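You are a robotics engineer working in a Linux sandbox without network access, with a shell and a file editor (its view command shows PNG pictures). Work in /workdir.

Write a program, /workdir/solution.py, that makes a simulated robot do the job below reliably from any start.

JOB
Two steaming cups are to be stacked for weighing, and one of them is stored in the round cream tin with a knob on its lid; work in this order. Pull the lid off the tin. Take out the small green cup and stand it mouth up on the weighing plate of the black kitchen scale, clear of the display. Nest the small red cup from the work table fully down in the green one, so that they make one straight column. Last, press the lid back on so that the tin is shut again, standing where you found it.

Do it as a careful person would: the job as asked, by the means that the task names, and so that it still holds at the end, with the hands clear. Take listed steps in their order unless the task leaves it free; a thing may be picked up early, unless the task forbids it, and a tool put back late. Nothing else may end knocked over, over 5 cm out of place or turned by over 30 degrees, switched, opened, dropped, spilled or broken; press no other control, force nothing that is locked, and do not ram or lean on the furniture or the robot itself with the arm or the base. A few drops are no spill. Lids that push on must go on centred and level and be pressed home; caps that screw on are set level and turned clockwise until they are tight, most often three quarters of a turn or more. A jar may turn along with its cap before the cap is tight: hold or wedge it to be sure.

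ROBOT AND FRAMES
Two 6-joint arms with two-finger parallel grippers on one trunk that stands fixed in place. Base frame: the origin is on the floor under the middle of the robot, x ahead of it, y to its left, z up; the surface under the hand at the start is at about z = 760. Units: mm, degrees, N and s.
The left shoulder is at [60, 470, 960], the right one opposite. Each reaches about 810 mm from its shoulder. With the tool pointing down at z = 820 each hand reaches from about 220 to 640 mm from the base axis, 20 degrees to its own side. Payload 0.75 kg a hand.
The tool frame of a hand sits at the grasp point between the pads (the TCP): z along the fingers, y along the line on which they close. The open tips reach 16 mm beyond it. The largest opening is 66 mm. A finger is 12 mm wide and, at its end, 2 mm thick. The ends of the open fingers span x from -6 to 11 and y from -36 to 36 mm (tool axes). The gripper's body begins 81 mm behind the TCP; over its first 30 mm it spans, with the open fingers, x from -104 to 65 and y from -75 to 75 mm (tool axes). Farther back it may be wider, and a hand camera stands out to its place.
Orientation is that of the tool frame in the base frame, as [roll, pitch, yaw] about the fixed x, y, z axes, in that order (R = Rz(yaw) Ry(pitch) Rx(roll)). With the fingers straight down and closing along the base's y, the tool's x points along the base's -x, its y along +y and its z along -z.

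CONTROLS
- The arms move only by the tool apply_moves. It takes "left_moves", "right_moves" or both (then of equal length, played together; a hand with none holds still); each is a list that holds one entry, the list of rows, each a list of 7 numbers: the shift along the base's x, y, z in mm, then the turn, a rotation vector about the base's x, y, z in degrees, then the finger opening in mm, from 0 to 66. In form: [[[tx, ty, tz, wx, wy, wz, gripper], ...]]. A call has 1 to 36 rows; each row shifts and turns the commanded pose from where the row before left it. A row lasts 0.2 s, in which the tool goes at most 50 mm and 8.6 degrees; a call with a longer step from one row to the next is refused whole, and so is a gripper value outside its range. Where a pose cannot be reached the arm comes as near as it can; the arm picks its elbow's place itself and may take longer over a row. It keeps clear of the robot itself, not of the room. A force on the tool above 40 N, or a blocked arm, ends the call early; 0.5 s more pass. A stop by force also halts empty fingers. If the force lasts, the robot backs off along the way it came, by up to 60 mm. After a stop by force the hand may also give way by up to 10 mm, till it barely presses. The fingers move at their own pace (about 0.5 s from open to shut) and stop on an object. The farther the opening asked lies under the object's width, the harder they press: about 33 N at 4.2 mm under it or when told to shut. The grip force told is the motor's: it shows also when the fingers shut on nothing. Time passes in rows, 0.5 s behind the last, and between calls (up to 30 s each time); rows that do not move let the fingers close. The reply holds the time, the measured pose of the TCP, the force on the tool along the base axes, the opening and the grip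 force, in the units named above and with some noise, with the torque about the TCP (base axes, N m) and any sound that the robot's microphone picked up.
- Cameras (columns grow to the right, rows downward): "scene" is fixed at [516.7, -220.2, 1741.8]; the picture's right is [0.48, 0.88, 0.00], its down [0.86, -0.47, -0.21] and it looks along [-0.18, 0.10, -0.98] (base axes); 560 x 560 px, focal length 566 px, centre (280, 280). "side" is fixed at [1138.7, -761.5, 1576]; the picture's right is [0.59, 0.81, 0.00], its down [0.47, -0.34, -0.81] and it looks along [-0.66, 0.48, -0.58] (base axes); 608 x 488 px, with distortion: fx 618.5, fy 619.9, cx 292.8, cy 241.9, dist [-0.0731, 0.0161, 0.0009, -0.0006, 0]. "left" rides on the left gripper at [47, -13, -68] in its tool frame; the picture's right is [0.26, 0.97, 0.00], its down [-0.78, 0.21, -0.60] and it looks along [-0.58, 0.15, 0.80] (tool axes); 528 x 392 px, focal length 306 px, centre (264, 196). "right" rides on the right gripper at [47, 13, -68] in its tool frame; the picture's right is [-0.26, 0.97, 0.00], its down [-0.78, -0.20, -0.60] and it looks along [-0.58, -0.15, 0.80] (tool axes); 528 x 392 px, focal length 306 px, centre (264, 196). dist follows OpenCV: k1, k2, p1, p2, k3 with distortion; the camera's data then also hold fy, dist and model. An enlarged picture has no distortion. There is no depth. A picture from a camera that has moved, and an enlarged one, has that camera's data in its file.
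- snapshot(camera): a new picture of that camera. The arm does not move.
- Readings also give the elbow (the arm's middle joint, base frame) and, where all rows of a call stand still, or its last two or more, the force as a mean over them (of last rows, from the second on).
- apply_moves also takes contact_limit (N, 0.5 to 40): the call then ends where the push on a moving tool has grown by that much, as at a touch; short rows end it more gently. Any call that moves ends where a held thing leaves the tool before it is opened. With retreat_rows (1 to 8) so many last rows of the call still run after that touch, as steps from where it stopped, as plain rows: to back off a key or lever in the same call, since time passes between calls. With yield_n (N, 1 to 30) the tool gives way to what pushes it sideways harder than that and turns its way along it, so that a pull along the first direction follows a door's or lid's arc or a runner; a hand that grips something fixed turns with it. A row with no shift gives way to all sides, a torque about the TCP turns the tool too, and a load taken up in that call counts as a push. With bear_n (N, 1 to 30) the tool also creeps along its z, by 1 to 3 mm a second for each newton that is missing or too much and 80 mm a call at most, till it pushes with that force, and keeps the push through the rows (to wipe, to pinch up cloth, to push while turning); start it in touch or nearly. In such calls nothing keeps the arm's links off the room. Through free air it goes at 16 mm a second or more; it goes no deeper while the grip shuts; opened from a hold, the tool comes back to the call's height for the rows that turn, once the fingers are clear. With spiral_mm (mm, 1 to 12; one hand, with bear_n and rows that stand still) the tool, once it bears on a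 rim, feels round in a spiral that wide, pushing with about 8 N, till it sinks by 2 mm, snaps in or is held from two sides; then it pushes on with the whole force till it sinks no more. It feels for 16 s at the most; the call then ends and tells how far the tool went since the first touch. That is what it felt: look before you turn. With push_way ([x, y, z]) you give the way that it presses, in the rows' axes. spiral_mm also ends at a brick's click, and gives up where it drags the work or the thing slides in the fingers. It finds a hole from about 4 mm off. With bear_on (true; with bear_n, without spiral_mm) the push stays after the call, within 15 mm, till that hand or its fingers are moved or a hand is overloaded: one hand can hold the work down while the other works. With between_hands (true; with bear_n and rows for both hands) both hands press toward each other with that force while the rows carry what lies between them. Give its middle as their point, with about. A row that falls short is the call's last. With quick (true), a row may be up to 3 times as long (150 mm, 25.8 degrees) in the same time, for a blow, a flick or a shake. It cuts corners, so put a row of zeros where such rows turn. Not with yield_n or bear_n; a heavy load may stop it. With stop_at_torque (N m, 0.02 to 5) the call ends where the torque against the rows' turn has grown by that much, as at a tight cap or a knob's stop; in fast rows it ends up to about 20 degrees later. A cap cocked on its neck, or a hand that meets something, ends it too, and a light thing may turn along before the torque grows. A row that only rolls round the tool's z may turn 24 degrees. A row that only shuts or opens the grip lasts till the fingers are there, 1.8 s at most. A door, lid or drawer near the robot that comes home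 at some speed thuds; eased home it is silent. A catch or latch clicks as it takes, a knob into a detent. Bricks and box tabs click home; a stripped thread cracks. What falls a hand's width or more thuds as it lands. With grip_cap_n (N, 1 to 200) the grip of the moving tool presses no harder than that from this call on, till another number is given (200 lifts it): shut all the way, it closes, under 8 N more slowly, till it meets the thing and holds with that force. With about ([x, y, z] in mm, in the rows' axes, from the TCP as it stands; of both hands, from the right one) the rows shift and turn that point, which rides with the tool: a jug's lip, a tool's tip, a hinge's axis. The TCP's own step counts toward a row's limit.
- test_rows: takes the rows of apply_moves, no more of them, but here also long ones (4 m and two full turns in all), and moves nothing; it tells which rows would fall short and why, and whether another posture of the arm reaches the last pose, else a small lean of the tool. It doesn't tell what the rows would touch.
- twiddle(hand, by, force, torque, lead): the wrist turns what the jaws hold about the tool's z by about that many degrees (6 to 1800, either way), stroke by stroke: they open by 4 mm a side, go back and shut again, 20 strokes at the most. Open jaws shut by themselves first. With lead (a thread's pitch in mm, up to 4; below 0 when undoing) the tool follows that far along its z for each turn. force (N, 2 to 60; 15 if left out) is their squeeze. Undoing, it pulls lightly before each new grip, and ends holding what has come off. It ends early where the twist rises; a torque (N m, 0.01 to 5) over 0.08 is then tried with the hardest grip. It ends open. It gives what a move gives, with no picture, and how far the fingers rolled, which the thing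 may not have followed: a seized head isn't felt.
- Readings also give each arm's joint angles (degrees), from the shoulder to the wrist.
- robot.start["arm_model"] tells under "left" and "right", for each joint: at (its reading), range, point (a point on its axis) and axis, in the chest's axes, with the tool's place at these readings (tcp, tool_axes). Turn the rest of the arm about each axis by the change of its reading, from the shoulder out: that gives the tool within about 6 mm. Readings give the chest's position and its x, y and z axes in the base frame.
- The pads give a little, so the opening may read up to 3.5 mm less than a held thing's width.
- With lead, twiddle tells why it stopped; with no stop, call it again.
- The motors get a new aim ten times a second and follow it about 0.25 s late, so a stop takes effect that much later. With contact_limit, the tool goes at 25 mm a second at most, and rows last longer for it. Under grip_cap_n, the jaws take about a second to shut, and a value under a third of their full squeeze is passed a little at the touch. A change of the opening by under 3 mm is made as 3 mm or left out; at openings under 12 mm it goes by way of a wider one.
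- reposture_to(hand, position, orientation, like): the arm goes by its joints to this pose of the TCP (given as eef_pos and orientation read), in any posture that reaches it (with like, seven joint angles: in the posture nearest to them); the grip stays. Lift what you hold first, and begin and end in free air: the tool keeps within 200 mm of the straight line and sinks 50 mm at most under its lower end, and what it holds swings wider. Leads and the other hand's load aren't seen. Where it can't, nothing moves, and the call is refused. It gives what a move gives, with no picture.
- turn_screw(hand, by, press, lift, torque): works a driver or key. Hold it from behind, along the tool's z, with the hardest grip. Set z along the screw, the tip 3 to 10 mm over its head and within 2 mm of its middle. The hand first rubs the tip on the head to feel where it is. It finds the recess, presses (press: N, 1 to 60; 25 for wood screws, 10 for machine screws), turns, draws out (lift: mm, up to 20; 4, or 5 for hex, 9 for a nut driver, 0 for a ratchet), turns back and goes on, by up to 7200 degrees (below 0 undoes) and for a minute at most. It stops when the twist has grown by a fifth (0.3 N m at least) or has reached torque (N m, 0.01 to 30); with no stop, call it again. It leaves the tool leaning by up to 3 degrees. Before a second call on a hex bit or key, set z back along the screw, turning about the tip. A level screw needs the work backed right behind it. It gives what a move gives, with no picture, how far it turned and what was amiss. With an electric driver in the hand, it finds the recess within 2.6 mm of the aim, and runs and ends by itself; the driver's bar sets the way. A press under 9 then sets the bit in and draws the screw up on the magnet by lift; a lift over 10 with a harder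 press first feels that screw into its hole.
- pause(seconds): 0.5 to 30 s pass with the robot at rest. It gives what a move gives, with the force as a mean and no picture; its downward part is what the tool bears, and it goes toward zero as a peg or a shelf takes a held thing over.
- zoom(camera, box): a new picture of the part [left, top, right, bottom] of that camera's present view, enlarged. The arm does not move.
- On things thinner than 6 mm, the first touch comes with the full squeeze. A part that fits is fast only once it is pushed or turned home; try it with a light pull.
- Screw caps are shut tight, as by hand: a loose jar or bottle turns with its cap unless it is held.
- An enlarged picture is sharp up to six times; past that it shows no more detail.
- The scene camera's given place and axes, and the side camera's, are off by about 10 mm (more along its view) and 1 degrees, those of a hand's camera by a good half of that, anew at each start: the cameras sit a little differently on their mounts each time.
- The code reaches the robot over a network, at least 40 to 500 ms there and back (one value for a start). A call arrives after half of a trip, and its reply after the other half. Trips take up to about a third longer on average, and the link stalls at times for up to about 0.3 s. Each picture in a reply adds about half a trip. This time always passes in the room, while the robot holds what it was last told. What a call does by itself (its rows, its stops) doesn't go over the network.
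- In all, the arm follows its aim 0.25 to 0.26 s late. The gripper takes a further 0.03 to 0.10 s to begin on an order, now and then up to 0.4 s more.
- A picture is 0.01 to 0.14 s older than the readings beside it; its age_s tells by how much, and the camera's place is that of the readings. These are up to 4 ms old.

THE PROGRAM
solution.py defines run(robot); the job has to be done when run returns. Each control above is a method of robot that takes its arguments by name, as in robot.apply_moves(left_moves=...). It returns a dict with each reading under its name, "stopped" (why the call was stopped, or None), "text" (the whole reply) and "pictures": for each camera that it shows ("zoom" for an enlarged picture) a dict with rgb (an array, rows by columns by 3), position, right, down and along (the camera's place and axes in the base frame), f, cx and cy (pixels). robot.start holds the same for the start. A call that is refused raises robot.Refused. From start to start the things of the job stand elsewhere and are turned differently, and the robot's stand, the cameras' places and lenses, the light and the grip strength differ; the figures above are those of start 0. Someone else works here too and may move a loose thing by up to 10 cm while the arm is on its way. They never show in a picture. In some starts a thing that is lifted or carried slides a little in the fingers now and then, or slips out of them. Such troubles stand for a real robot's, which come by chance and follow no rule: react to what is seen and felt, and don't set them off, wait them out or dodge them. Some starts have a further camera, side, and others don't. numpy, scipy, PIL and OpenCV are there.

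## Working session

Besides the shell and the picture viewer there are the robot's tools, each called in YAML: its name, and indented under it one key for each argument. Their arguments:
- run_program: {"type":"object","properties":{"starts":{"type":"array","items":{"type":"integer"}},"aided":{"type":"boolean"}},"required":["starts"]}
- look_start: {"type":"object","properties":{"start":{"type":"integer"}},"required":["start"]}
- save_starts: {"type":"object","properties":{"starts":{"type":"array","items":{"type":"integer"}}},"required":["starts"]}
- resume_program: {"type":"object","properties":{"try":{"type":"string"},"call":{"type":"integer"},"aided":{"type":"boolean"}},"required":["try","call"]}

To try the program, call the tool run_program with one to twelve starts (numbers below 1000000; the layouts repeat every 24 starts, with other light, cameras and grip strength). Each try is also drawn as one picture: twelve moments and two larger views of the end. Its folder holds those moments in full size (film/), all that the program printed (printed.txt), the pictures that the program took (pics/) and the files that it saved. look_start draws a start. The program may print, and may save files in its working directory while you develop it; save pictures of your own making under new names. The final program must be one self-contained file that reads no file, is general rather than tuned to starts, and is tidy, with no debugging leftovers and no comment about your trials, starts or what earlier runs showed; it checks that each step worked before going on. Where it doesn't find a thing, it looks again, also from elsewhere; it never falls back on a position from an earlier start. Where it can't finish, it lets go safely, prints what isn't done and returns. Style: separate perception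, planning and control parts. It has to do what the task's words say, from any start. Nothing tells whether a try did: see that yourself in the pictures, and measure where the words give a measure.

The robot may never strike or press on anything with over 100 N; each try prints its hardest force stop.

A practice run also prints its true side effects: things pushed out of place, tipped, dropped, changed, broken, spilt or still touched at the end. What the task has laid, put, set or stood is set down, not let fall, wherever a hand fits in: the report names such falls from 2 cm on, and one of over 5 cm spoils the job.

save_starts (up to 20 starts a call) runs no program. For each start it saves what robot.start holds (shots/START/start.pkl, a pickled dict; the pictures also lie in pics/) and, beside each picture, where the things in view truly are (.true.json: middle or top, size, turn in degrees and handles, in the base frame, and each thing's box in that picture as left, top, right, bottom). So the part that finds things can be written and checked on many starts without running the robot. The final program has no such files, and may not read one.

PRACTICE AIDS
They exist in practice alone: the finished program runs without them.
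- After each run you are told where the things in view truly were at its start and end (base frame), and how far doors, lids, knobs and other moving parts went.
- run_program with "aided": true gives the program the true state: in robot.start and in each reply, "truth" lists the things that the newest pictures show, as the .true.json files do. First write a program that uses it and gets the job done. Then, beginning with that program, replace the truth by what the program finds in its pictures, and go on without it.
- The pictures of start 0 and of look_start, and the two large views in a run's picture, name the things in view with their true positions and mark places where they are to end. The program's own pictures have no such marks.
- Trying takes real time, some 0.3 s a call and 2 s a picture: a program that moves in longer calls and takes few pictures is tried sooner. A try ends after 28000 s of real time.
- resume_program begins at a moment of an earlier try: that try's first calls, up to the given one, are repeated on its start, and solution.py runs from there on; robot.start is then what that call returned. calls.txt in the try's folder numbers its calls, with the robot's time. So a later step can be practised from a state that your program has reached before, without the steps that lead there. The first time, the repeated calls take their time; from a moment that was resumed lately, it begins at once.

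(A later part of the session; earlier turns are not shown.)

View /workdir/view/m.png

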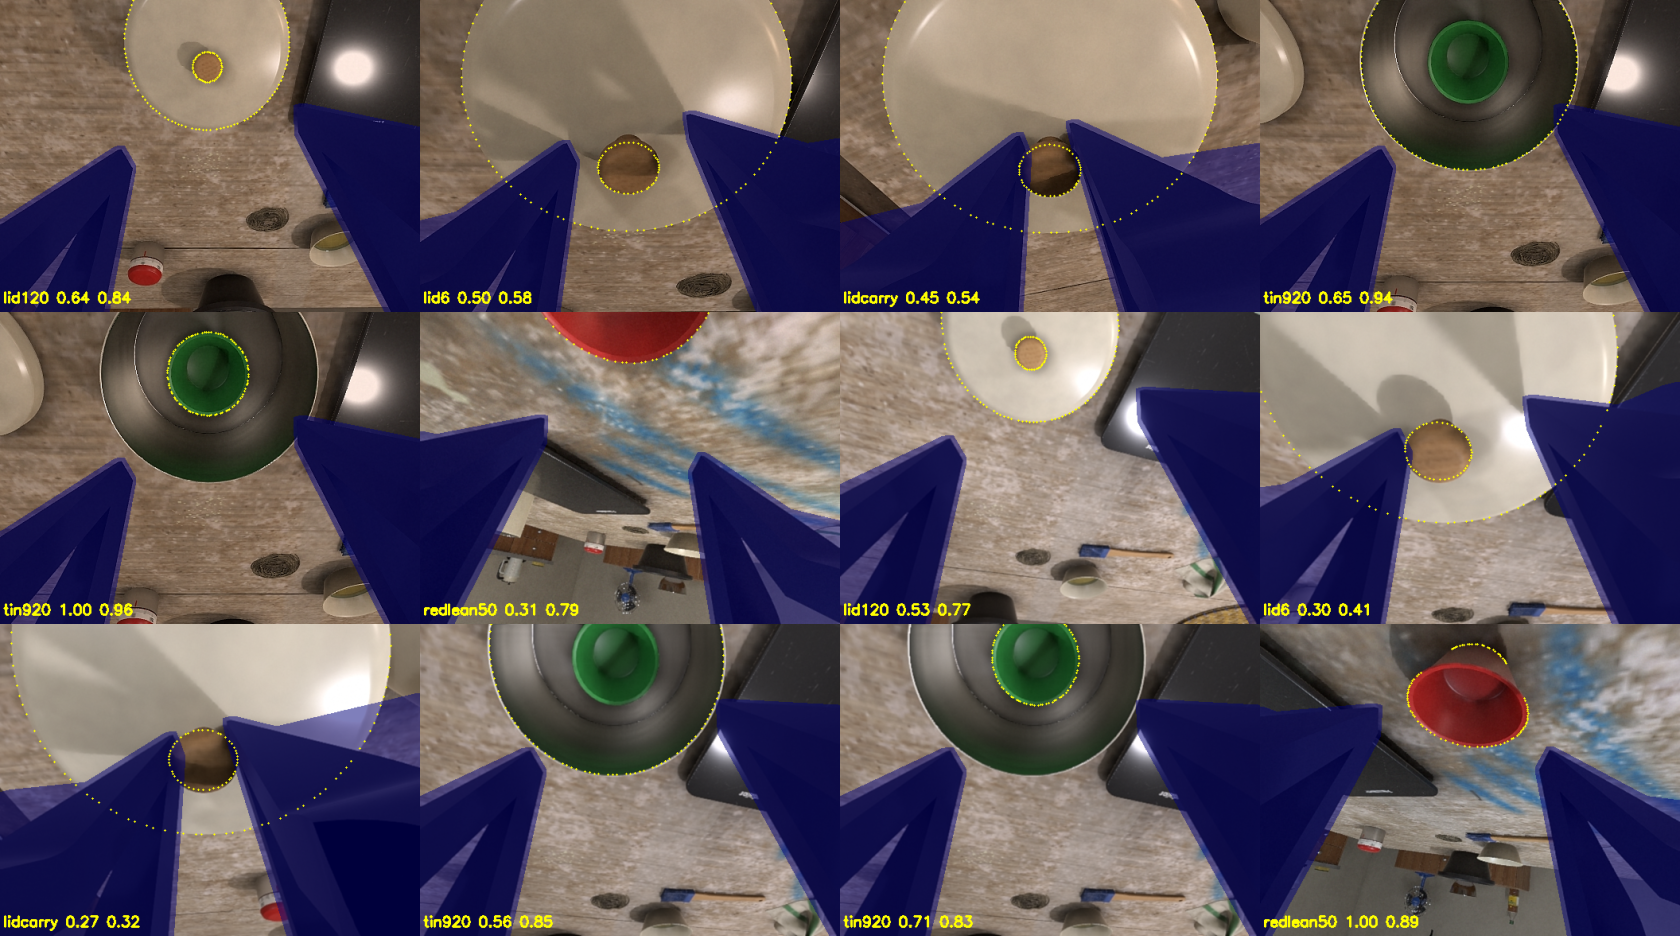

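```bash
cd /workdir && ls -la . src dev && cat src/a_head.py src/b_view.py src/c1_mount.py
```

```text
.:
total 48
drwxr-xr-x  9 agent agent  4096 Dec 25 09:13 .
drwxr-xr-x 22 root  root   4096 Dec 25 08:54 ..
drwxr-xr-x  2 agent agent  4096 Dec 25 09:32 dev
drwxr-xr-x  2 agent agent  4096 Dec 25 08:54 pics
drwxr-xr-x 15 agent agent  4096 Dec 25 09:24 runs
drwxr-xr-x 26 agent agent  4096 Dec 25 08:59 shots
-rw-r--r--  1 agent agent 10373 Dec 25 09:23 solution.py
drwxr-xr-x  2 agent agent  4096 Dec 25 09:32 src
drwxr-xr-x  3 agent agent  4096 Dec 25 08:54 start0
drwxr-xr-x  2 agent agent  4096 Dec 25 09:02 view

dev:
total 64
drwxr-xr-x 2 agent agent 4096 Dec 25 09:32 .
drwxr-xr-x 9 agent agent 4096 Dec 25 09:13 ..
-rw-r--r-- 1 agent agent  991 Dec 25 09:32 common.py
-rw-r--r-- 1 agent agent  568 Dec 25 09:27 data.py
-rw-r--r-- 1 agent agent  727 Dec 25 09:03 e1.py
-rw-r--r-- 1 agent agent 1488 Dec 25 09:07 e2.py
-rw-r--r-- 1 agent agent  752 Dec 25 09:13 e3.py
-rw-r--r-- 1 agent agent  576 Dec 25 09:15 e4.py
-rw-r--r-- 1 agent agent 2930 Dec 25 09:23 e5.py
-rw-r--r-- 1 agent agent 3107 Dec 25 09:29 fing.py
-rw-r--r-- 1 agent agent 1039 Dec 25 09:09 kin.py
-rw-r--r-- 1 agent agent 3042 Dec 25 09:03 lib0.py
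-rw-r--r-- 1 agent agent 1182 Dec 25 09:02 mont.py
-rw-r--r-- 1 agent agent 1128 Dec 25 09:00 sheet.py
-rw-r--r-- 1 agent agent  583 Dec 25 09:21 sm.py
-rw-r--r-- 1 agent agent 1084 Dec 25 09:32 t1.py

src:
total 36
drwxr-xr-x 2 agent agent 4096 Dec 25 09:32 .
drwxr-xr-x 9 agent agent 4096 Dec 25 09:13 ..
-rw-r--r-- 1 agent agent  854 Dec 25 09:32 a_head.py
-rw-r--r-- 1 agent agent 3386 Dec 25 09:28 b_view.py
-rw-r--r-- 1 agent agent 3797 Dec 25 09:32 c1_mount.py
-rw-r--r-- 1 agent agent 5199 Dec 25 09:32 c2_fit.py
-rw-r--r-- 1 agent agent 6852 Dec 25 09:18 d_arm.py
import numpy as np
import cv2
from scipy import ndimage
from scipy.optimize import least_squares
from scipy.spatial.transform import Rotation

UP = np.array([0.0, 0.0, 1.0])
TOOL_DOWN = np.diag([-1.0, 1.0, -1.0])


def turn(vector):
    """Rotation matrix of a rotation vector in degrees."""
    return cv2.Rodrigues(np.radians(np.asarray(vector, float)))[0]


def turn_vector(matrix):
    return Rotation.from_matrix(matrix).as_rotvec(degrees=True)


def unit(vector):
    vector = np.asarray(vector, float)
    return vector / np.linalg.norm(vector, axis=-1, keepdims=True)

WRIST = 200.0


def tilt_to(axis, start=UP):
    """The least rotation that takes the unit vector start to axis."""
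    cross = np.cross(start, axis)
    sine = np.linalg.norm(cross)
    return turn(cross * np.degrees(np.arctan2(sine, np.dot(start, axis))) / max(sine, 1e-12))

class View:
    """A picture with the pinhole model and pose of its camera."""

    def __init__(self, picture, position=None, axes=None):
        self.f, self.centre = picture["f"], np.array([picture["cx"], picture["cy"]]) - 0.5
        self.rgb = np.ascontiguousarray(picture["rgb"])
        if picture.get("dist") is not None:
            (cx, cy), f = self.centre, self.f
            lens = np.array([[f, 0, cx], [0, picture.get("fy", f), cy], [0, 0, 1]])
            self.rgb = cv2.undistort(self.rgb, lens, np.array(picture["dist"]), None,
                                     np.array([[f, 0, cx], [0, f, cy], [0, 0, 1]]))
        self.position = np.array(picture["position"] if position is None else position, float)
        self.axes = np.array([picture[k] for k in ("right", "down", "along")]).T if axes is None else axes
        self.size = np.array(self.rgb.shape[1::-1])
        self.hidden = np.zeros(self.rgb.shape[:2], bool)

    def project(self, points):
        local = (np.asarray(points, float) - self.position) @ self.axes
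        return self.centre + self.f * local[..., :2] / np.maximum(local[..., 2:], 1.0)

    def ray(self, pixels):
        flat = (np.asarray(pixels, float) - self.centre) / self.f
        return np.concatenate([flat, np.ones_like(flat[..., :1])], -1) @ self.axes.T

    def on_level(self, pixels, height):
        ray = self.ray(pixels)
        return self.position + ray * (height - self.position[2]) / np.minimum(ray[..., 2:], -1e-3)

    def pixels_per_mm(self, point):
        return self.f / max((np.asarray(point) - self.position) @ self.axes[:, 2], 1.0)

    def shows(self, pixels, margin=2):
        inside = np.all((pixels >= margin) & (pixels <= self.size - 1 - margin), -1)
        at = np.clip(np.rint(pixels), 0, self.size - 1).astype(int)
        return inside & ~self.hidden[at[..., 1], at[..., 0]]


def sample(image, pixels):
    """Bilinear values of an image at an array of pixels."""
    grid = np.asarray(pixels, np.float32).reshape(-1, pixels.shape[-2], 2)
    values = cv2.remap(image, grid, None, cv2.INTER_LINEAR, borderMode=cv2.BORDER_REPLICATE)
    return values.reshape(pixels.shape[:-1] + image.shape[2:])


def smooth(image, sigma):
    return cv2.GaussianBlur(np.asarray(image, np.float32), (0, 0), sigma)


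def fall(field, pixels, normals, half=1.0):
    """How much a field falls outward across the points; of colours, how much they change."""
    along = normals[..., ::-1] * [1, -1]
    drop = sum(sample(field, pixels + k * along - half * normals) - sample(field, pixels + k * along + half * normals)
               for k in (-1.5, 0, 1.5)) / 3
    return np.linalg.norm(drop, axis=-1) if field.ndim == 3 else drop


def find_edges(field, pixels, normals, reach):
    """The strongest edge within reach along each normal: its pixels and strengths."""
    offsets = np.arange(-reach - 0.5, reach + 0.6, 0.5)
    drop = fall(field, pixels[:, None] + normals[:, None] * offsets[:, None], normals[:, None])
    best = (drop * (1 - 0.4 * (offsets / reach) ** 2))[:, 1:-1].argmax(1) + 1
    before, peak, after = (drop[np.arange(len(best)), best + k] for k in (-1, 0, 1))
    bend = np.minimum(before - 2 * peak + after, -1e-9)
    found = offsets[best] + 0.5 * np.clip(0.5 * (before - after) / bend, -1, 1)
    return pixels + normals * found[:, None], np.where(peak >= np.maximum(before, after), peak, 0)


def finger_edges(width):
    """The outline of both fingers as their camera sees it: segments in the tool frame."""
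    edges = []
    for side in (-1, 1):
        for start, end in (([13.8, 16.1, -16], [7.8, 2.9, 14]), ([6, 0, 16], [-1, 0, 16]),
                           ([-3.1, 0.2, 14], [-18.7, 4.5, -29])):
            edges.append([(np.array(p) + [0, width / 2, 0]) * [1, side, 1] for p in (start, end)])
    return np.array(edges)


def finger_hulls(width):
    """Convex pieces that cover both fingers, in the tool frame."""
    tip = [[7.4, 0, 16], [7.4, 2, 16], [-2.4, 0, 16], [-2.4, 2, 16]]
    waist = [[16, 21, -27], [21, 4, -27], [-18, 4, -27], [-14, 21, -27]]
    root = [[29, 26, -38], [29, 5, -38], [26, 5, -52], [-26, 6, -52], [-22, 27, -52]]
    return [(np.array(piece) + [0, width / 2, 0]) * [1, side, 1]
            for piece in (tip + waist, waist + root) for side in (-1, 1)]


class Mount:
    """Where a hand's camera sits in the tool frame, measured on the fingers that it shows."""

    def __init__(self, picture, position, rotation):
        given = View(picture)
        self.given = (rotation.T @ (given.position - position), rotation.T @ given.axes)
        self.position, self.axes = self.given
        self.brightest = 0.0
        self.measured = False

    def add(self, picture, width):
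        """Takes a picture of the open fingers; over several, the background turns light."""
        view = View(picture, *self.given)
        grey = smooth(view.rgb.mean(2), 0.8)
        self.brightest = np.maximum(self.brightest, grey / np.percentile(grey, 85))
        dark = -np.minimum(self.brightest, 1.0).astype(np.float32)
        edges = finger_edges(width)
        steps = np.linspace(0, 1, 12)[:, None]
        points = edges[:, :1] * (1 - steps) + edges[:, 1:] * steps
        sides = np.sign(edges[:, :1, 1:2])

        def outline(change):
            view.position, view.axes = self.given[0] + change[:3], turn(change[3:]) @ self.given[1]
            pixels = view.project(points)
            normals = unit(pixels[:, -1:] - pixels[:, :1])[..., ::-1] * [-1, 1] * sides
            return pixels.reshape(-1, 2), np.broadcast_to(normals, pixels.shape).reshape(-1, 2)

        shifts = np.mgrid[-15:15.1:1.5, -15:15.1:1.5, -18:18.1:3].reshape(3, -1).T
        normals = outline(np.zeros(6))[1]
        scores = np.clip(fall(dark, view.project(points.reshape(-1, 3) - shifts[:, None]), normals, 4), -0.3, 0.3)
        change = np.r_[shifts[scores.mean(1).argmax()], 0, 0, 0]
        for reach in (9, 5, 2.5):
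            found, strength = find_edges(dark, *outline(change), reach)
            used = (strength > 0.06) & view.shows(found)

            def misfit(x):
                pixels, normals = outline(x)
                return np.r_[((found - pixels) * normals).sum(1) * used, x / [20, 20, 20, 1, 1, 1]]
            change = least_squares(misfit, change, loss="soft_l1", f_scale=0.4, max_nfev=15).x
        agree = (used & (np.abs(misfit(change)[:-6]) < 1.0)).reshape(6, -1).mean(1)
        if agree.min() >= 0.5 and agree.mean() >= 0.8:
            self.position, self.axes = self.given[0] + change[:3], turn(change[3:]) @ self.given[1]
            self.measured = True

    def view(self, picture, position, rotation, width):
        """The picture as a view in the base frame, with the fingers masked."""
        view = View(picture, position + rotation @ self.position, rotation @ self.axes)
        mask = np.zeros(view.hidden.shape, np.uint8)
        for hull in finger_hulls(width):
            pixels = view.project(position + hull @ rotation.T).clip(-4000, 4000)
            cv2.fillConvexPoly(mask, cv2.convexHull(np.rint(pixels).astype(np.int32)), 1)
        view.hidden = cv2.dilate(mask, np.ones((9, 9), np.uint8)) > 0
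        return view
```

```bash
cd /workdir && cat src/c2_fit.py src/d_arm.py
```

```text
def channels(view, sigma=0.9):
    """Red, green and blue, scaled so that the light parts of the picture are near 1."""
    rgb = smooth(view.rgb, sigma)
    return np.moveaxis(rgb / np.float32(np.percentile(rgb[::4, ::4].mean(2), 85)), 2, 0)


def redness(view):
    r, g, b = channels(view)
    return r - g


def greenness(view):
    r, g, b = channels(view)
    return g - (r + b) / 2


def woodiness(view):
    r, g, b = channels(view)
    return (r - b) / (r + b + 0.05)


def darkness(view):
    return -channels(view).mean(0)


def colour(view):
    r, g, b = channels(view)
    return np.dstack([(r + g + b) / 3, 2 * (r - g), 1.5 * (g - b)])


class Part:
    """A convex solid of revolution about z: its profile (radius, height), the picture
    field that falls at its outline, and the least fall that counts as an edge."""

    def __init__(self, profile, field, contrast, count=90):
        angles = np.radians(np.arange(0, 360, 3))
        self.points = np.concatenate([np.c_[r * np.cos(angles), r * np.sin(angles), np.full(len(angles), z)]
                                      for r, z in profile])
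        angles = np.linspace(0, 2 * np.pi, count, endpoint=False)
        self.normals = np.c_[np.cos(angles), np.sin(angles)]
        self.field, self.contrast = field, contrast

    def outline(self, view, centre, rotation):
        """The points of the solid, in its own frame, that lie on its outline in the view."""
        return self.points[(view.project(centre + self.points @ rotation.T) @ self.normals.T).argmax(0)]


CUP_PROFILE = [(29.7, 0), (30.5, -0.8), (30.2, -1.8), (19.0, -28.0), (18.0, -29.0)]
LID_PROFILE = [(65.8, -39), (65.8, -26), (65, -23), (63, -20.5), (60, -19)]
KNOB_PROFILE = [(8, -3.5), (10, -1.8), (10.6, 0), (10, 2), (8, 3.7), (4, 4.8)]
SHAPES = {
    "red": [Part(CUP_PROFILE, redness, 0.04)],
    "green": [Part(CUP_PROFILE, greenness, 0.025)],
    "lid": [Part(KNOB_PROFILE, woodiness, 0.03, 48), Part(LID_PROFILE, colour, 0.03, 120)],
    "tin": [Part([(61.7, 0)], darkness, 0.04, 120)],
}


class Fit:
    """The pose of a round thing, and how much of its outline bears it out."""

    def __init__(self, centre, axis, seen, agree):
        self.centre, self.axis, self.seen, self.agree = centre, axis, seen, agree
        self.tilt = np.degrees(np.arccos(np.clip(axis[2], -1, 1)))


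def search_shape(view, parts, fields, guess, spread, height_spread):
    """The centre near the guess where the outline has the most contrast."""
    step = max(2.5 / view.pixels_per_mm(guess), spread / 16)
    across = np.arange(-spread, spread + step / 2, step)
    heights = np.linspace(-height_spread, height_spread, 2 * int(height_spread // 5) + 1)
    centres = guess + np.stack(np.meshgrid(across, across, heights), -1).reshape(-1, 3)
    half = max(1.5, 0.7 * step * view.pixels_per_mm(guess))
    score = 0.0
    for part, field in zip(parts, fields):
        pixels = view.project(centres[:, None] + part.outline(view, guess, np.eye(3))[::2])
        drop = np.clip(fall(field, pixels, part.normals[::2], half) / part.contrast, -2, 5)
        score = score + (drop * view.shows(pixels)).mean(1)
    return centres[score.argmax()]


def fit_shape(view, name, guess, spread=12.0, height_spread=6.0, tilt_spread=4.0, axis=UP):
    """Fits a round thing to its outline. The spreads tell how well the guess is known."""
    parts = SHAPES[name]
    fields = [np.ascontiguousarray(part.field(view)) for part in parts]
    guess = np.asarray(guess, float)
    upright = tilt_to(axis)
    state = np.r_[search_shape(view, parts, fields, guess, spread, height_spread) if spread else guess, 0, 0]
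    scale = view.pixels_per_mm(guess)
    for reach in (max(4, 3 * scale), max(3, 1.6 * scale), 2.5, 2):
        rotation = turn(np.r_[state[3:], 0]) @ upright
        points = [part.outline(view, state[:3], rotation) for part in parts]
        edges, visible, strong = [], [], []
        for part, field, own in zip(parts, fields, points):
            pixels = view.project(state[:3] + own @ rotation.T)
            found, strength = find_edges(field, pixels, part.normals, reach)
            edges.append(found)
            visible.append(view.shows(pixels) & view.shows(found))
            strong.append(strength > part.contrast)
        used = np.concatenate(visible) & np.concatenate(strong)
        points, edges = np.vstack(points), np.vstack(edges)
        normals = np.vstack([part.normals for part in parts])

        def misfit(x):
            pixels = view.project(x[:3] + points @ (turn(np.r_[x[3:], 0]) @ upright).T)
            return ((edges - pixels) * normals).sum(1)

        def cost(x):
            robust = misfit(x)[used] / (0.12 * reach)
            robust = np.sign(robust) * np.sqrt(np.log1p(robust ** 2))
            return np.r_[0.4 * robust, (x[2] - guess[2]) / max(height_spread, 0.1), x[3:] / tilt_spread]
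        state = least_squares(cost, state, max_nfev=20).x
    good = np.split(used & (np.abs(misfit(state)) < 1.2), np.cumsum([len(v) for v in visible])[:-1])
    return Fit(state[:3], turn(np.r_[state[3:], 0]) @ axis, min(v.mean() for v in visible),
               min(g.sum() / max(v.sum(), 1) for g, v in zip(good, visible)))


class Kinematics:
    """Forward and inverse kinematics of one arm, from the robot's own model of it."""

    def __init__(self, model, chest):
        self.joints = [i for i, axis in enumerate(model["axis"]) if np.linalg.norm(axis) > 0.5]
        self.zero = np.array(model["at"])[self.joints]
        self.points = np.array(model["point"])[self.joints] + chest
        self.axes = unit(np.array(model["axis"])[self.joints])
        self.tcp = np.array(model["tcp"]) + chest
        self.tool = Rotation.from_matrix(np.array(model["tool_axes"]).T).as_matrix()
        self.shoulder = self.points[1]

    def forward(self, q):
        rotation, shift, axes, points = np.eye(3), np.zeros(3), [], []
        for axis, point, angle in zip(self.axes, self.points, q - self.zero):
            axes.append(rotation @ axis)
            points.append(rotation @ point + shift)
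            step = turn(axis * angle)
            shift = shift + rotation @ (point - step @ point)
            rotation = rotation @ step
        position, axes = rotation @ self.tcp + shift, np.array(axes)
        jacobian = np.vstack([np.cross(axes, position - np.array(points)).T, axes.T])
        return position, rotation @ self.tool, jacobian

    def inverse(self, position, rotation, q):
        q = np.array(q, float)
        for _ in range(25):
            at, facing, jacobian = self.forward(q)
            error = np.r_[position - at, cv2.Rodrigues(rotation @ facing.T)[0].ravel()]
            step = np.degrees(np.linalg.solve(jacobian, error))
            q += step / max(1.0, np.abs(step).max() / 12)
            if np.abs(step).max() < 2e-3:
                break
        return q


class JointLag:
    """Each joint trails its command by an offset plus a friction band in the direction
    of travel. A Kalman filter keeps track of both."""

    def __init__(self, kin):
        self.kin = kin
        self.state = np.r_[np.zeros(6), np.ones(6)]
        self.cov = np.diag(np.r_[np.full(6, 0.7), 0.5, 0.15, 0.3, 0.5, 0.5, 0.5] ** 2)

    def design(self, q, way):
        position, rotation, _ = self.kin.forward(q)
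        reach = np.linalg.norm((position - 0.7 * WRIST * rotation[:, 2] - self.kin.shoulder)[:2])
        band = np.array([0.14, 0.25 + 0.0018 * reach, 0.42, 0.08, 0.15, 0.1])
        return np.hstack([np.eye(6), np.diag(band * way)])

    def expected(self, q, way):
        return self.design(q, way) @ self.state

    def loosen(self, spread):
        self.cov[:6, :6] += np.diag(np.broadcast_to(spread, 6) ** 2)

    def update(self, q, way, lag, moving):
        to_joints = np.degrees(np.linalg.inv(self.kin.forward(q)[2]))
        noise = to_joints @ np.diag(np.r_[np.full(3, 0.7), np.radians(np.full(3, 0.2))] ** 2) @ to_joints.T
        design, noise = self.design(q, way)[moving], noise[np.ix_(moving, moving)]
        gain = self.cov @ design.T @ np.linalg.inv(design @ self.cov @ design.T + noise)
        self.state += gain @ (lag[moving] - design @ self.state)
        self.state[6:] = np.clip(self.state[6:], 0.3, 2.0)
        self.cov -= gain @ design @ self.cov


class Arm:
    """Moves one arm along straight lines, making up for the lag of its joints."""

    STILL = np.array([0.03, 0.06, 0.1, 0.15, 0.15, 0.15])

    def __init__(self, robot, side):
        self.robot, self.side = robot, side
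        start = robot.start
        self.kin = Kinematics(start["arm_model"][side], np.array(start["chest position"]))
        self.lag = JointLag(self.kin)
        self.read(start)
        self.opening = self.width
        self.aim, self.q_aim = (self.position, self.rotation), self.q.copy()

    def read(self, reply):
        side = self.side
        self.position = np.array(reply[side + "_eef_pos"], float)
        self.rotation = Rotation.from_euler("xyz", reply[side + "_orientation"], degrees=True).as_matrix()
        self.width = reply[side + "_width"]
        self.force = np.array(reply.get(side + "_mean force", reply[side + "_contact_force"]))
        self.q = self.kin.inverse(self.position, self.rotation,
                                  np.array(reply[side + "_joint angles"])[self.kin.joints])
        self.stopped = reply["stopped"]
        self.reply = reply

    def command(self, aims, rest=2, **options):
        """Sends joint aims as rows, split where a step would be too long."""
        rows = []
        for q in aims:
            position, rotation, _ = self.kin.forward(q)
            shift, spin = position - self.aim[0], turn_vector(rotation @ self.aim[1].T)
            parts = int(max(np.linalg.norm(shift) / 48, np.linalg.norm(spin) / 8.3)) + 1
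            rows += [[*map(float, np.r_[shift, spin] / parts), float(self.opening)]] * parts
            self.aim, self.q_aim = (position, rotation), q
        rows += [[0.0] * 6 + [float(self.opening)]] * rest
        for first in range(0, len(rows), 36):
            self.read(self.robot.apply_moves(**{self.side + "_moves": [rows[first:first + 36]]}, **options))
            if self.stopped:
                self.aim, self.q_aim = (self.position, self.rotation), self.q.copy()
                self.lag.loosen(0.7)
                break

    def follow(self, poses, rest=2, learn=True):
        """Takes the tool through the poses, one a row."""
        q, aim, reached, way, aims = self.q, self.q_aim, self.q.copy(), np.zeros(6), []
        for position, rotation in poses:
            q = self.kin.inverse(position, rotation, q)
            going = np.abs(q - reached) > self.STILL
            way = np.where(going, np.sign(q - reached), way)
            reached = np.where(going, q, reached)
            aim = np.where(going, q + self.lag.expected(q, way), aim)
            aims.append(aim)
        self.lag.loosen(0.03 + 0.01 * np.abs(q - self.q).max())
        self.command(aims, rest)
        if learn and way.any() and not self.stopped:
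            self.lag.update(self.q, way, self.q_aim - self.q, way != 0)

    def line(self, position, rotation, step):
        spin = turn_vector(rotation @ self.rotation.T)
        shift = np.asarray(position, float) - self.position
        count = int(max(np.linalg.norm(shift) / step, np.linalg.norm(spin) / 7)) + 1
        return [(self.position + shift * t, turn(spin * t) @ self.rotation)
                for t in np.arange(1, count + 1) / count]

    def move(self, position, rotation, step=30, rest=2, learn=True):
        self.follow(self.line(position, rotation, step), rest, learn)

    def grip(self, opening, **options):
        self.opening = opening
        self.command([], rest=2, **options)

    def facing(self, point, lean=0.0):
        """Tool orientation at a point: closing across the arm, leaning outward by lean."""
        away = np.asarray(point)[:2] - self.kin.shoulder[:2]
        return turn(UP * np.degrees(np.arctan2(away[1], away[0]))) @ turn([0, -lean, 0]) @ TOOL_DOWN
```

```bash
cd /workdir && cat dev/e5.py dev/common.py dev/data.py dev/t1.py dev/sm.py dev/mont.py; ls runs shots | head -80
```

```text
import pickle
np.set_printoptions(precision=1, suppress=True, linewidth=200)
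def run(robot):
    L,R=Arm(robot,'left'),Arm(robot,'right'); shots=[]; T={'t':robot.start['truth']}
    def things(n): return [np.array(t['centre']) for t in T['t'] if t['name']==n]
    def snap(a,tag,cam=None):
        r=robot.snapshot(camera=cam or a.side); T['t']=r['truth']
        shots.append(dict(tag=tag,side=a.side,pic=list(r['pictures'].values())[0],cam=cam or a.side,pos=a.position,rot=a.rotation,width=a.width,truth=r['truth']))
    def go(a,p,r,step=30,n=2,tag=''):
        out=[]
        for k in range(n):
            a.move(p,r,step=step); e=r.T@(a.position-p); out.append('%5.1f %5.1f %5.1f (%.1f)'%(*e,np.linalg.norm(turn_vector(a.rotation@r.T))))
            if np.abs(e).max()<1: break
        if a.stopped: print(tag,a.stopped)
    tin=things('sample tin')[0]; red=things('steaming cup')[0]
    go(L,[300,480,1080],L.facing([300,480]),n=1); go(R,[300,-480,1080],R.facing([300,-480]),n=1)
    snap(R,'scene','scene')
    for a,c in ((R,np.r_[tin[:2],0]+[-20,-170,980]),(L,np.r_[red[:2],0]+[-40,60,940])):
        for j in range(2):
            c=c+[0,25*j,0]; go(a,c,turn(UP*(-20 if a is R else 25)*j)@a.facing(c),n=1)
            for g in (66,46,26): a.grip(g); snap(a,'cal%d'%g)
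        a.grip(66)
    go(L,[300,480,1080],L.facing([300,480]),n=1)
    k=np.r_[tin[:2],865]; r=R.facing(k)
    go(R,k+[0,0,120],r); snap(R,'lid120')
    go(R,k+[0,0,45],r); snap(R,'lid45')
    R.grip(45)
    go(R,k+[0,0,6],r,step=10); snap(R,'lid6')
    R.grip(0); snap(R,'lidheld')
    go(R,R.position+[0,0,45],r,step=6,n=1); snap(R,'lidup'); print('tin moved',things('sample tin')[0]-tin)
    park=k+[0,-190,0]
    go(R,park+[0,0,50],R.facing(park),n=1); snap(R,'lidcarry')
    go(R,park+[0,0,-58],R.facing(park),step=15,n=1)
    for i in range(3):
        p=R.position-[0,0,4]; R.move(p,R.facing(park),learn=False); pass
    R.move(R.position,R.rotation,learn=False)
    R.grip(66); go(R,park+[0,0,0],R.facing(park),n=1); snap(R,'lidparked'); go(R,park+[0,0,90],R.facing(park),n=1); snap(R,'lidparked')
    tin=things('sample tin')[0]
    for z in (980,920,870):
        go(R,np.r_[tin[:2],z],r); snap(R,'tin%d'%z)
    go(R,np.r_[tin[:2],980],r,n=1); go(R,[300,-480,1080],R.facing([300,-480]),n=1); snap(R,'scene2','scene')
    lean=float(np.clip((np.linalg.norm(red[:2]-[60,470])-570)/3,0,30)); r=L.facing(red,lean)
    for z in (920,850): go(L,np.r_[red[:2],z],r); snap(L,'red%d'%z)
    r2=L.facing(red,30)
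    for d in (100,50,25): go(L,np.r_[red[:2],789]-r2[:,2]*d,r2); snap(L,'redlean%d'%d)
    go(L,np.r_[red[:2],850],r); L.grip(15)
    go(L,np.r_[red[:2],788],r,step=10); snap(L,'redin')
    for g in (35,45):
        L.grip(g); print(g,L.width,L.reply['left_grasp_force'])
    snap(L,'redin2')
    go(L,np.r_[red[:2],850],r,step=10,n=1); snap(L,'redup'); print(things('steaming cup'),L.width)
    pickle.dump(shots,open('shots.pkl','wb'))
import sys,time; sys.path.insert(0,'/workdir/dev')
import glob as _g
exec(''.join(open(f).read() for f in sorted(_g.glob('/workdir/src/[a-c]*.py'))))
from data import *; from mont import mont
np.set_printoptions(precision=1,suppress=True,linewidth=200)
def draw(v,name,f,txt=''):
    im=v.rgb[:,:,::-1].copy(); im[v.hidden]//=2; im[v.hidden]+=np.uint8([60,0,0]); R=tilt_to(f.axis)
    for p in SHAPES[name]:
        for q in v.project(f.centre+p.outline(v,f.centre,R)@R.T): cv2.circle(im,tuple(np.rint(q.clip(-999,2999)).astype(int)),1,(0,255,255),-1)
    cv2.putText(im,f'{txt} {f.seen:.2f} {f.agree:.2f}',(4,380),0,0.6,(0,255,255),2)
    return im
def mounts(k,S):
    M={}
    for side in ('right','left'):
        ss=[s for s in S if s['side']==side and s['cam']==side and s['width']>65][:3]
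        M[side]=Mount(ss[0]['pic'],ss[0]['pos'],ss[0]['rot'])
        for s in ss[:2]: M[side].add(s['pic'],s['width'])
        if not M[side].measured: print(k,side,'NOT MEASURED')
    return M
import pickle,glob,numpy as np
def load(pat=('009','010')):
    out={}
    for p in pat:
        for f in sorted(glob.glob(f'/workdir/runs/{p}_*/shots.pkl')):
            out[f.split('/')[-2]]=pickle.load(open(f,'rb'))
    return out
def true(s,name,green=None):
    r=[t for t in s['truth'] if t['name']==name]
    if name=='steaming cup':
        tin=[t for t in s['truth'] if t['name']=='sample tin'][0]['centre']
        r=[t for t in r if (np.hypot(t['centre'][0]-tin[0],t['centre'][1]-tin[1])<50)==bool(green)]
    return np.array(r[0]['centre']) if r else None
from common import *
D=load(('010',)); ims=[]
for k,S in list(D.items()):
    t=time.time(); M=mounts(k,S); print(k,[M[s].position-M[s].given[0] for s in M],'%.1fs'%(time.time()-t))
    for s in S:
        tag=s['tag']; jobs=[]
        if tag.startswith('lid'):
            c=true(s,'lid'); jobs=[('lid',c+[0,0,17])] if c is not None else []
        if tag.startswith('tin'): jobs=[('tin',true(s,'sample tin')+[0,0,40]),('green',true(s,'steaming cup',1)+[0,0,14])]
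        if tag.startswith('red') and 'in' not in tag and 'up' not in tag: jobs=[('red',true(s,'steaming cup')+[0,0,14])]
        for name,c in jobs:
            v=M[s['side']].view(s['pic'],s['pos'],s['rot'],s['width'])
            t=time.time(); f=fit_shape(v,name,c,spread=30,height_spread=10)
            print('  %-11s %-5s'%(tag,name),'err',f.centre-c,'axis',np.degrees(f.axis[:2]),'%.2f %.2f'%(f.seen,f.agree),'%.2fs'%(time.time()-t))
            if k in('010_start0','010_start19') and tag in('lid120','lid6','lidcarry','tin920','redlean50'): ims.append(draw(v,name,f,tag))
mont(ims,'/workdir/view/m.png',4,420)
import sys,pickle,glob,cv2; sys.path.insert(0,'/workdir/dev')
from mont import mont
S=pickle.load(open(glob.glob(f'/workdir/runs/{sys.argv[1]}_*')[0]+'/shots.pkl','rb'))
tags=sys.argv[2].split(',') if len(sys.argv)>2 and sys.argv[2]!='all' else None
ims=[]
for i,s in enumerate(S):
    if tags is None or s['tag'] in tags or str(i) in tags:
        im=s['pic']['rgb'][:,:,::-1].copy(); cv2.putText(im,f"{i} {s['tag']}",(4,20),0,0.7,(0,255,255),2); ims.append(im)
mont(ims,'/workdir/view/m.png',int(sys.argv[3]) if len(sys.argv)>3 else 3,int(sys.argv[4]) if len(sys.argv)>4 else 528)
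import sys, cv2, numpy as np, glob, os
def mont(files,out,cols=3,w=528):
    ims=[]
    for f in files:
        im=cv2.imread(f) if isinstance(f,str) else f
        s=w/im.shape[1]; im=cv2.resize(im,None,fx=s,fy=s,interpolation=cv2.INTER_AREA if s<1 else cv2.INTER_CUBIC)
        if isinstance(f,str): cv2.putText(im,os.path.basename(f)[:-4],(4,16),0,0.5,(0,255,255),1)
        ims.append(im)
    rows=[]
    for i in range(0,len(ims),cols):
        r=ims[i:i+cols]; H=max(x.shape[0] for x in r)
        r=[cv2.copyMakeBorder(x,0,H-x.shape[0],0,w-x.shape[1],0) for x in r]
        while len(r)<cols: r.append(np.zeros_like(r[0]))
        rows.append(np.hstack(r))
    cv2.imwrite(out,np.vstack(rows))
if __name__=='__main__':
    run=glob.glob(f'/workdir/runs/{sys.argv[1]}_*')[0]
    fs=sorted(glob.glob(run+'/pics/*.png'))
    fs=[f for f in fs if not os.path.basename(f).startswith('000')]
    if len(sys.argv)>2 and sys.argv[2]!='all':
        ids=[int(x) for x in sys.argv[2].split(',')]
        fs=[f for f in fs if int(os.path.basename(f)[:3]) in ids]
    mont(fs,'/workdir/view/m.png',int(sys.argv[3]) if len(sys.argv)>3 else 3,int(sys.argv[4]) if len(sys.argv)>4 else 528)
runs:
003_start4
004_start4
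005_start0
006_start0
007_start5
008_start5
009_start5
010_start0
010_start13
010_start19
010_start22
010_start3
010_start9

shots:
0
1
10
11
12
13
14
15
16
17
18
19
2
20
21
22
23
3
4
5
6
7
8
9
```

View /workdir/start0/pics/000_scene.png

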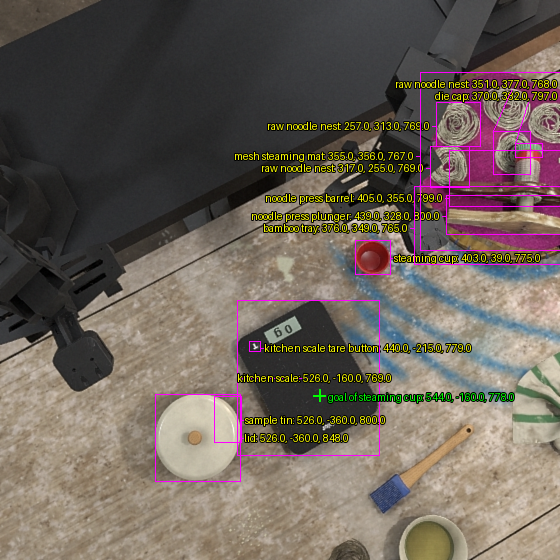

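```bash
cd /workdir && python3 dev/t1.py | head -40; ls shots/0 shots/0/*; cat shots/0/pics/*scene*.true.json | head -80
```

```text
010_start0 [array([3.2, 1.7, 7.6]), array([ 8. ,  0.8, -2.4])] 0.2s
  lid120      lid   err [ 1.3 -1.3 -0.7] axis [-0.6  0.8] 0.64 0.84 0.12s
  lid45       lid   err [ 0.7 -0.2 -0.5] axis [-0.8  0.7] 0.57 0.60 0.10s
  lid6        lid   err [ 1.8  0.1 -0.3] axis [0.5 0.6] 0.50 0.58 0.09s
  lidheld     lid   err [ 1.6 -0.2  0.5] axis [0.4 0.1] 0.46 0.48 0.10s
  lidup       lid   err [ 1.2  0.4 -0.3] axis [0.5 0.1] 0.45 0.52 0.10s
  lidcarry    lid   err [ 0.6 -0.9 -0.4] axis [0.1 0.2] 0.45 0.54 0.10s
  lidparked   lid   err [ 0.4 -0.7 -0.4] axis [0.2 0.4] 0.66 0.69 0.10s
  lidparked   lid   err [-0.  -2.  -0.8] axis [0.  0.7] 0.65 0.79 0.10s
  tin980      tin   err [ 0.4 -1.6 -0.3] axis [-1.8 -0.2] 0.66 0.91 0.06s
  tin980      green err [ 1.8 -2.7 -2.3] axis [-0.3  1.5] 1.00 0.96 0.05s
  tin920      tin   err [ 0.2 -0.7 -0.1] axis [-1.  -0.1] 0.65 0.94 0.07s
  tin920      green err [ 1.6 -1.6 -1.7] axis [0.2 1.3] 1.00 0.96 0.05s
  tin870      tin   err [-0.  -0.1  0.3] axis [-0.6  0.1] 0.54 0.83 0.08s
  tin870      green err [ 1.4 -0.8 -1.1] axis [0.1 1.6] 1.00 0.91 0.05s
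  red920      red   err [ 6.9  6.4 -2.6] axis [-1.5 -1.8] 1.00 0.97 0.05s
  red850      red   err [ 4.1  2.8 -2.9] axis [-2.6 -2.2] 1.00 0.96 0.05s
  redlean100  red   err [ 0.7  0.2 -4.5] axis [-0.9 -0.8] 0.28 1.00 0.05s
  redlean50   red   err [-1.4 -1.8 -3.3] axis [-1.  -2.2] 0.31 0.79 0.05s
  redlean25   red   err [-1.5 -2.8 -3.3] axis [-1.  -2.5] 0.31 0.75 0.05s
010_start13 [array([ 2. , -0.4, -5.2]), array([ 0.6, -2.5, -6.2])] 0.2s
  lid120      lid   err [ 1.9 -9.4 -0.7] axis [0.5 2.6] 0.62 0.88 0.10s
  lid45       lid   err [ 2.  -4.9 -0.3] axis [0.6 2.6] 0.52 0.73 0.11s
  lid6        lid   err [ 2.4 -2.7 -0.3] axis [1.1 2.9] 0.43 0.54 0.10s
  lidheld     lid   err [ 3.1 -1.9  0. ] axis [0.  4.3] 0.34 0.50 0.10s
  lidup       lid   err [ 0.6 -3.9  2.4] axis [1. 3.] 0.32 0.24 0.11s
  lidcarry    lid   err [ 2.5 -0.6 -5.1] axis [-0.7  1.1] 0.36 0.19 0.11s
  lidparked   lid   err [ 0.7 -4.  -3. ] axis [1.1 1.3] 0.57 0.52 0.10s
  lidparked   lid   err [-2.4 -9.  -0.8] axis [1.8 2.5] 0.59 0.89 0.09s
  tin980      tin   err [  0.3 -10.3  -1.2] axis [-0.8  2.2] 0.60 0.90 0.06s
  tin980      green err [  0.4 -13.   -1.7] axis [-0.8  4. ] 0.78 0.94 0.05s
  tin920      tin   err [ 0.6 -6.5 -0.6] axis [-0.5  2.3] 0.59 0.87 0.06s
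  tin920      green err [ 1.1 -8.9 -1.3] axis [0.4 3.5] 1.00 0.91 0.05s
  tin870      tin   err [ 0.8 -3.7 -0.7] axis [-0.1  2.3] 0.51 0.89 0.06s
  tin870      green err [ 1.2 -5.9 -1.2] axis [0.9 3.3] 1.00 0.90 0.04s
  red920      red   err [-3.   4.6 -1.7] axis [ 2.6 -0.5] 1.00 0.89 0.04s
  red850      red   err [-0.1  4.8 -1.3] axis [ 2.4 -0.2] 1.00 0.89 0.04s
  redlean100  red   err [ 1.9  7.  -6.4] axis [ 1.6 -0.6] 1.00 0.92 0.03s
  redlean50   red   err [ 3.5  6.7 -5.1] axis [ 1.8 -0.8] 1.00 0.91 0.04s
  redlean25   red   err [ 4.2  6.2 -4.4] axis [ 2.1 -1. ] 0.97 0.82 0.04s
shots/0/start.pkl

shots/0:
pics
start.pkl

shots/0/pics:
000_left.json
000_left.png
000_left.true.json
000_right.json
000_right.png
000_right.true.json
000_scene.json
000_scene.png
000_scene.true.json
000_side.json
000_side.png
000_side.true.json
{"time_s": 0.0, "things": [{"name": "sample tin", "centre": [526.0, -360.0, 800.0], "size": [126.0, 126.0, 80.0], "yaw": -90.0, "tilt": 0, "foot_top_z": [760.0, 840.0], "box": [214, 396, 241, 442]}, {"name": "kitchen scale pan", "top": [544.0, -160.0, 778.0], "size": [146.0, 140.0], "yaw": -90.0}, {"name": "steaming cup", "centre": [403.0, 39.0, 775.0], "size": [61.0, 61.0, 29.0], "yaw": -106.0, "tilt": 0, "foot_top_z": [760.0, 789.0], "box": [355, 240, 390, 274]}, {"name": "lid", "centre": [526.0, -360.0, 848.0], "size": [132.0, 132.0, 44.0], "yaw": -90.0, "tilt": 0, "foot_top_z": [826.0, 870.0], "handles": [[526.0, -360.0, 865.0]], "box": [155, 394, 240, 481]}, {"name": "raw noodle nest", "centre": [317.0, 255.0, 769.0], "corners": [[345.0, 231.0, 769.0], [340.0, 284.0, 768.0], [285.0, 274.0, 767.0], [298.0, 224.0, 769.0]], "top_z": 772.0, "box": [430, 146, 469, 187]}, {"name": "kitchen scale tare button", "centre": [440.0, -215.0, 779.0], "handles":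 [[440.0, -215.0, 781.0]], "moves": "slides", "axis": [0.0, 0.0, -1.0], "now": -0.0, "shut_open": [0.0, 2.0], "box": [249, 341, 260, 351]}, {"name": "kitchen scale", "centre": [526.0, -160.0, 769.0], "size": [170.0, 220.0, 18.0], "yaw": -90.0, "tilt": 0, "foot_top_z": [760.0, 778.0], "box": [237, 300, 379, 455]}, {"name": "noodle press plunger", "centre": [439.0, 328.0, 800.0], "size": [260.0, 70.0, 114.0], "yaw": -127.0, "tilt": 90, "foot_top_z": [744.0, 855.0], "handles": [[534.0, 374.0, 815.0], [421.0, 225.0, 785.0]], "box": [446, 195, 560, 234]}, {"name": "noodle press barrel", "centre": [405.0, 355.0, 799.0], "size": [260.0, 70.0, 94.0], "yaw": -127.0, "tilt": 92, "foot_top_z": [741.0, 856.0], "handles": [[492.0, 406.0, 816.0], [378.0, 257.0, 785.0]], "box": [449, 150, 560, 206]}, {"name": "raw noodle nest", "centre": [257.0, 313.0, 769.0], "corners": [[292.0, 331.0, 769.0], [234.0, 347.0, 770.0], [220.0, 295.0, 773.0], [275.0, 278.0, 768.0]], "top_z": 776.0, "box": [436, 102, 480, 146]}, {"name": "bamboo tray", "centre": [376.0, 349.0, 765.0], "size": [358.0, 358.0, 11.0], "yaw": -57.0, "tilt": 0, "foot_top_z": [760.0, 771.0], "box": [414, 186, 560, 264]}, {"name": "mesh steaming mat", "centre": [355.0, 356.0, 767.0], "corners": [[542.0, 372.0, 771.0], [371.0, 541.0, 774.0], [190.0, 354.0, 774.0], [353.0, 187.0, 769.0]], "top_z": 775.0, "own_corners": [[271.0, 507.0, 774.0], [219.0, 244.0, 774.0], [489.0, 262.0, 765.0], [493.0, 494.0, 773.0]], "lies_open": 1.0, "box": [420, 72, 560, 250]}, {"name": "die cap", "centre": [370.0, 382.0, 797.0], "size": [44.0, 44.0, 12.0], "yaw": -127.0, "tilt": 92, "foot_top_z": [771.0, 823.0], "box": [515, 143, 542, 157]}, {"name": "raw noodle nest", "centre": [351.0, 377.0, 768.0], "corners": [[385.0, 394.0, 767.0], [334.0, 407.0, 767.0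], [322.0, 356.0, 767.0], [372.0, 345.0, 767.0]], "top_z": 771.0, "box": [493, 131, 530, 174]}]}Exception ignored on flushing sys.stdout:
BrokenPipeError: [Errno 32] Broken pipe
```

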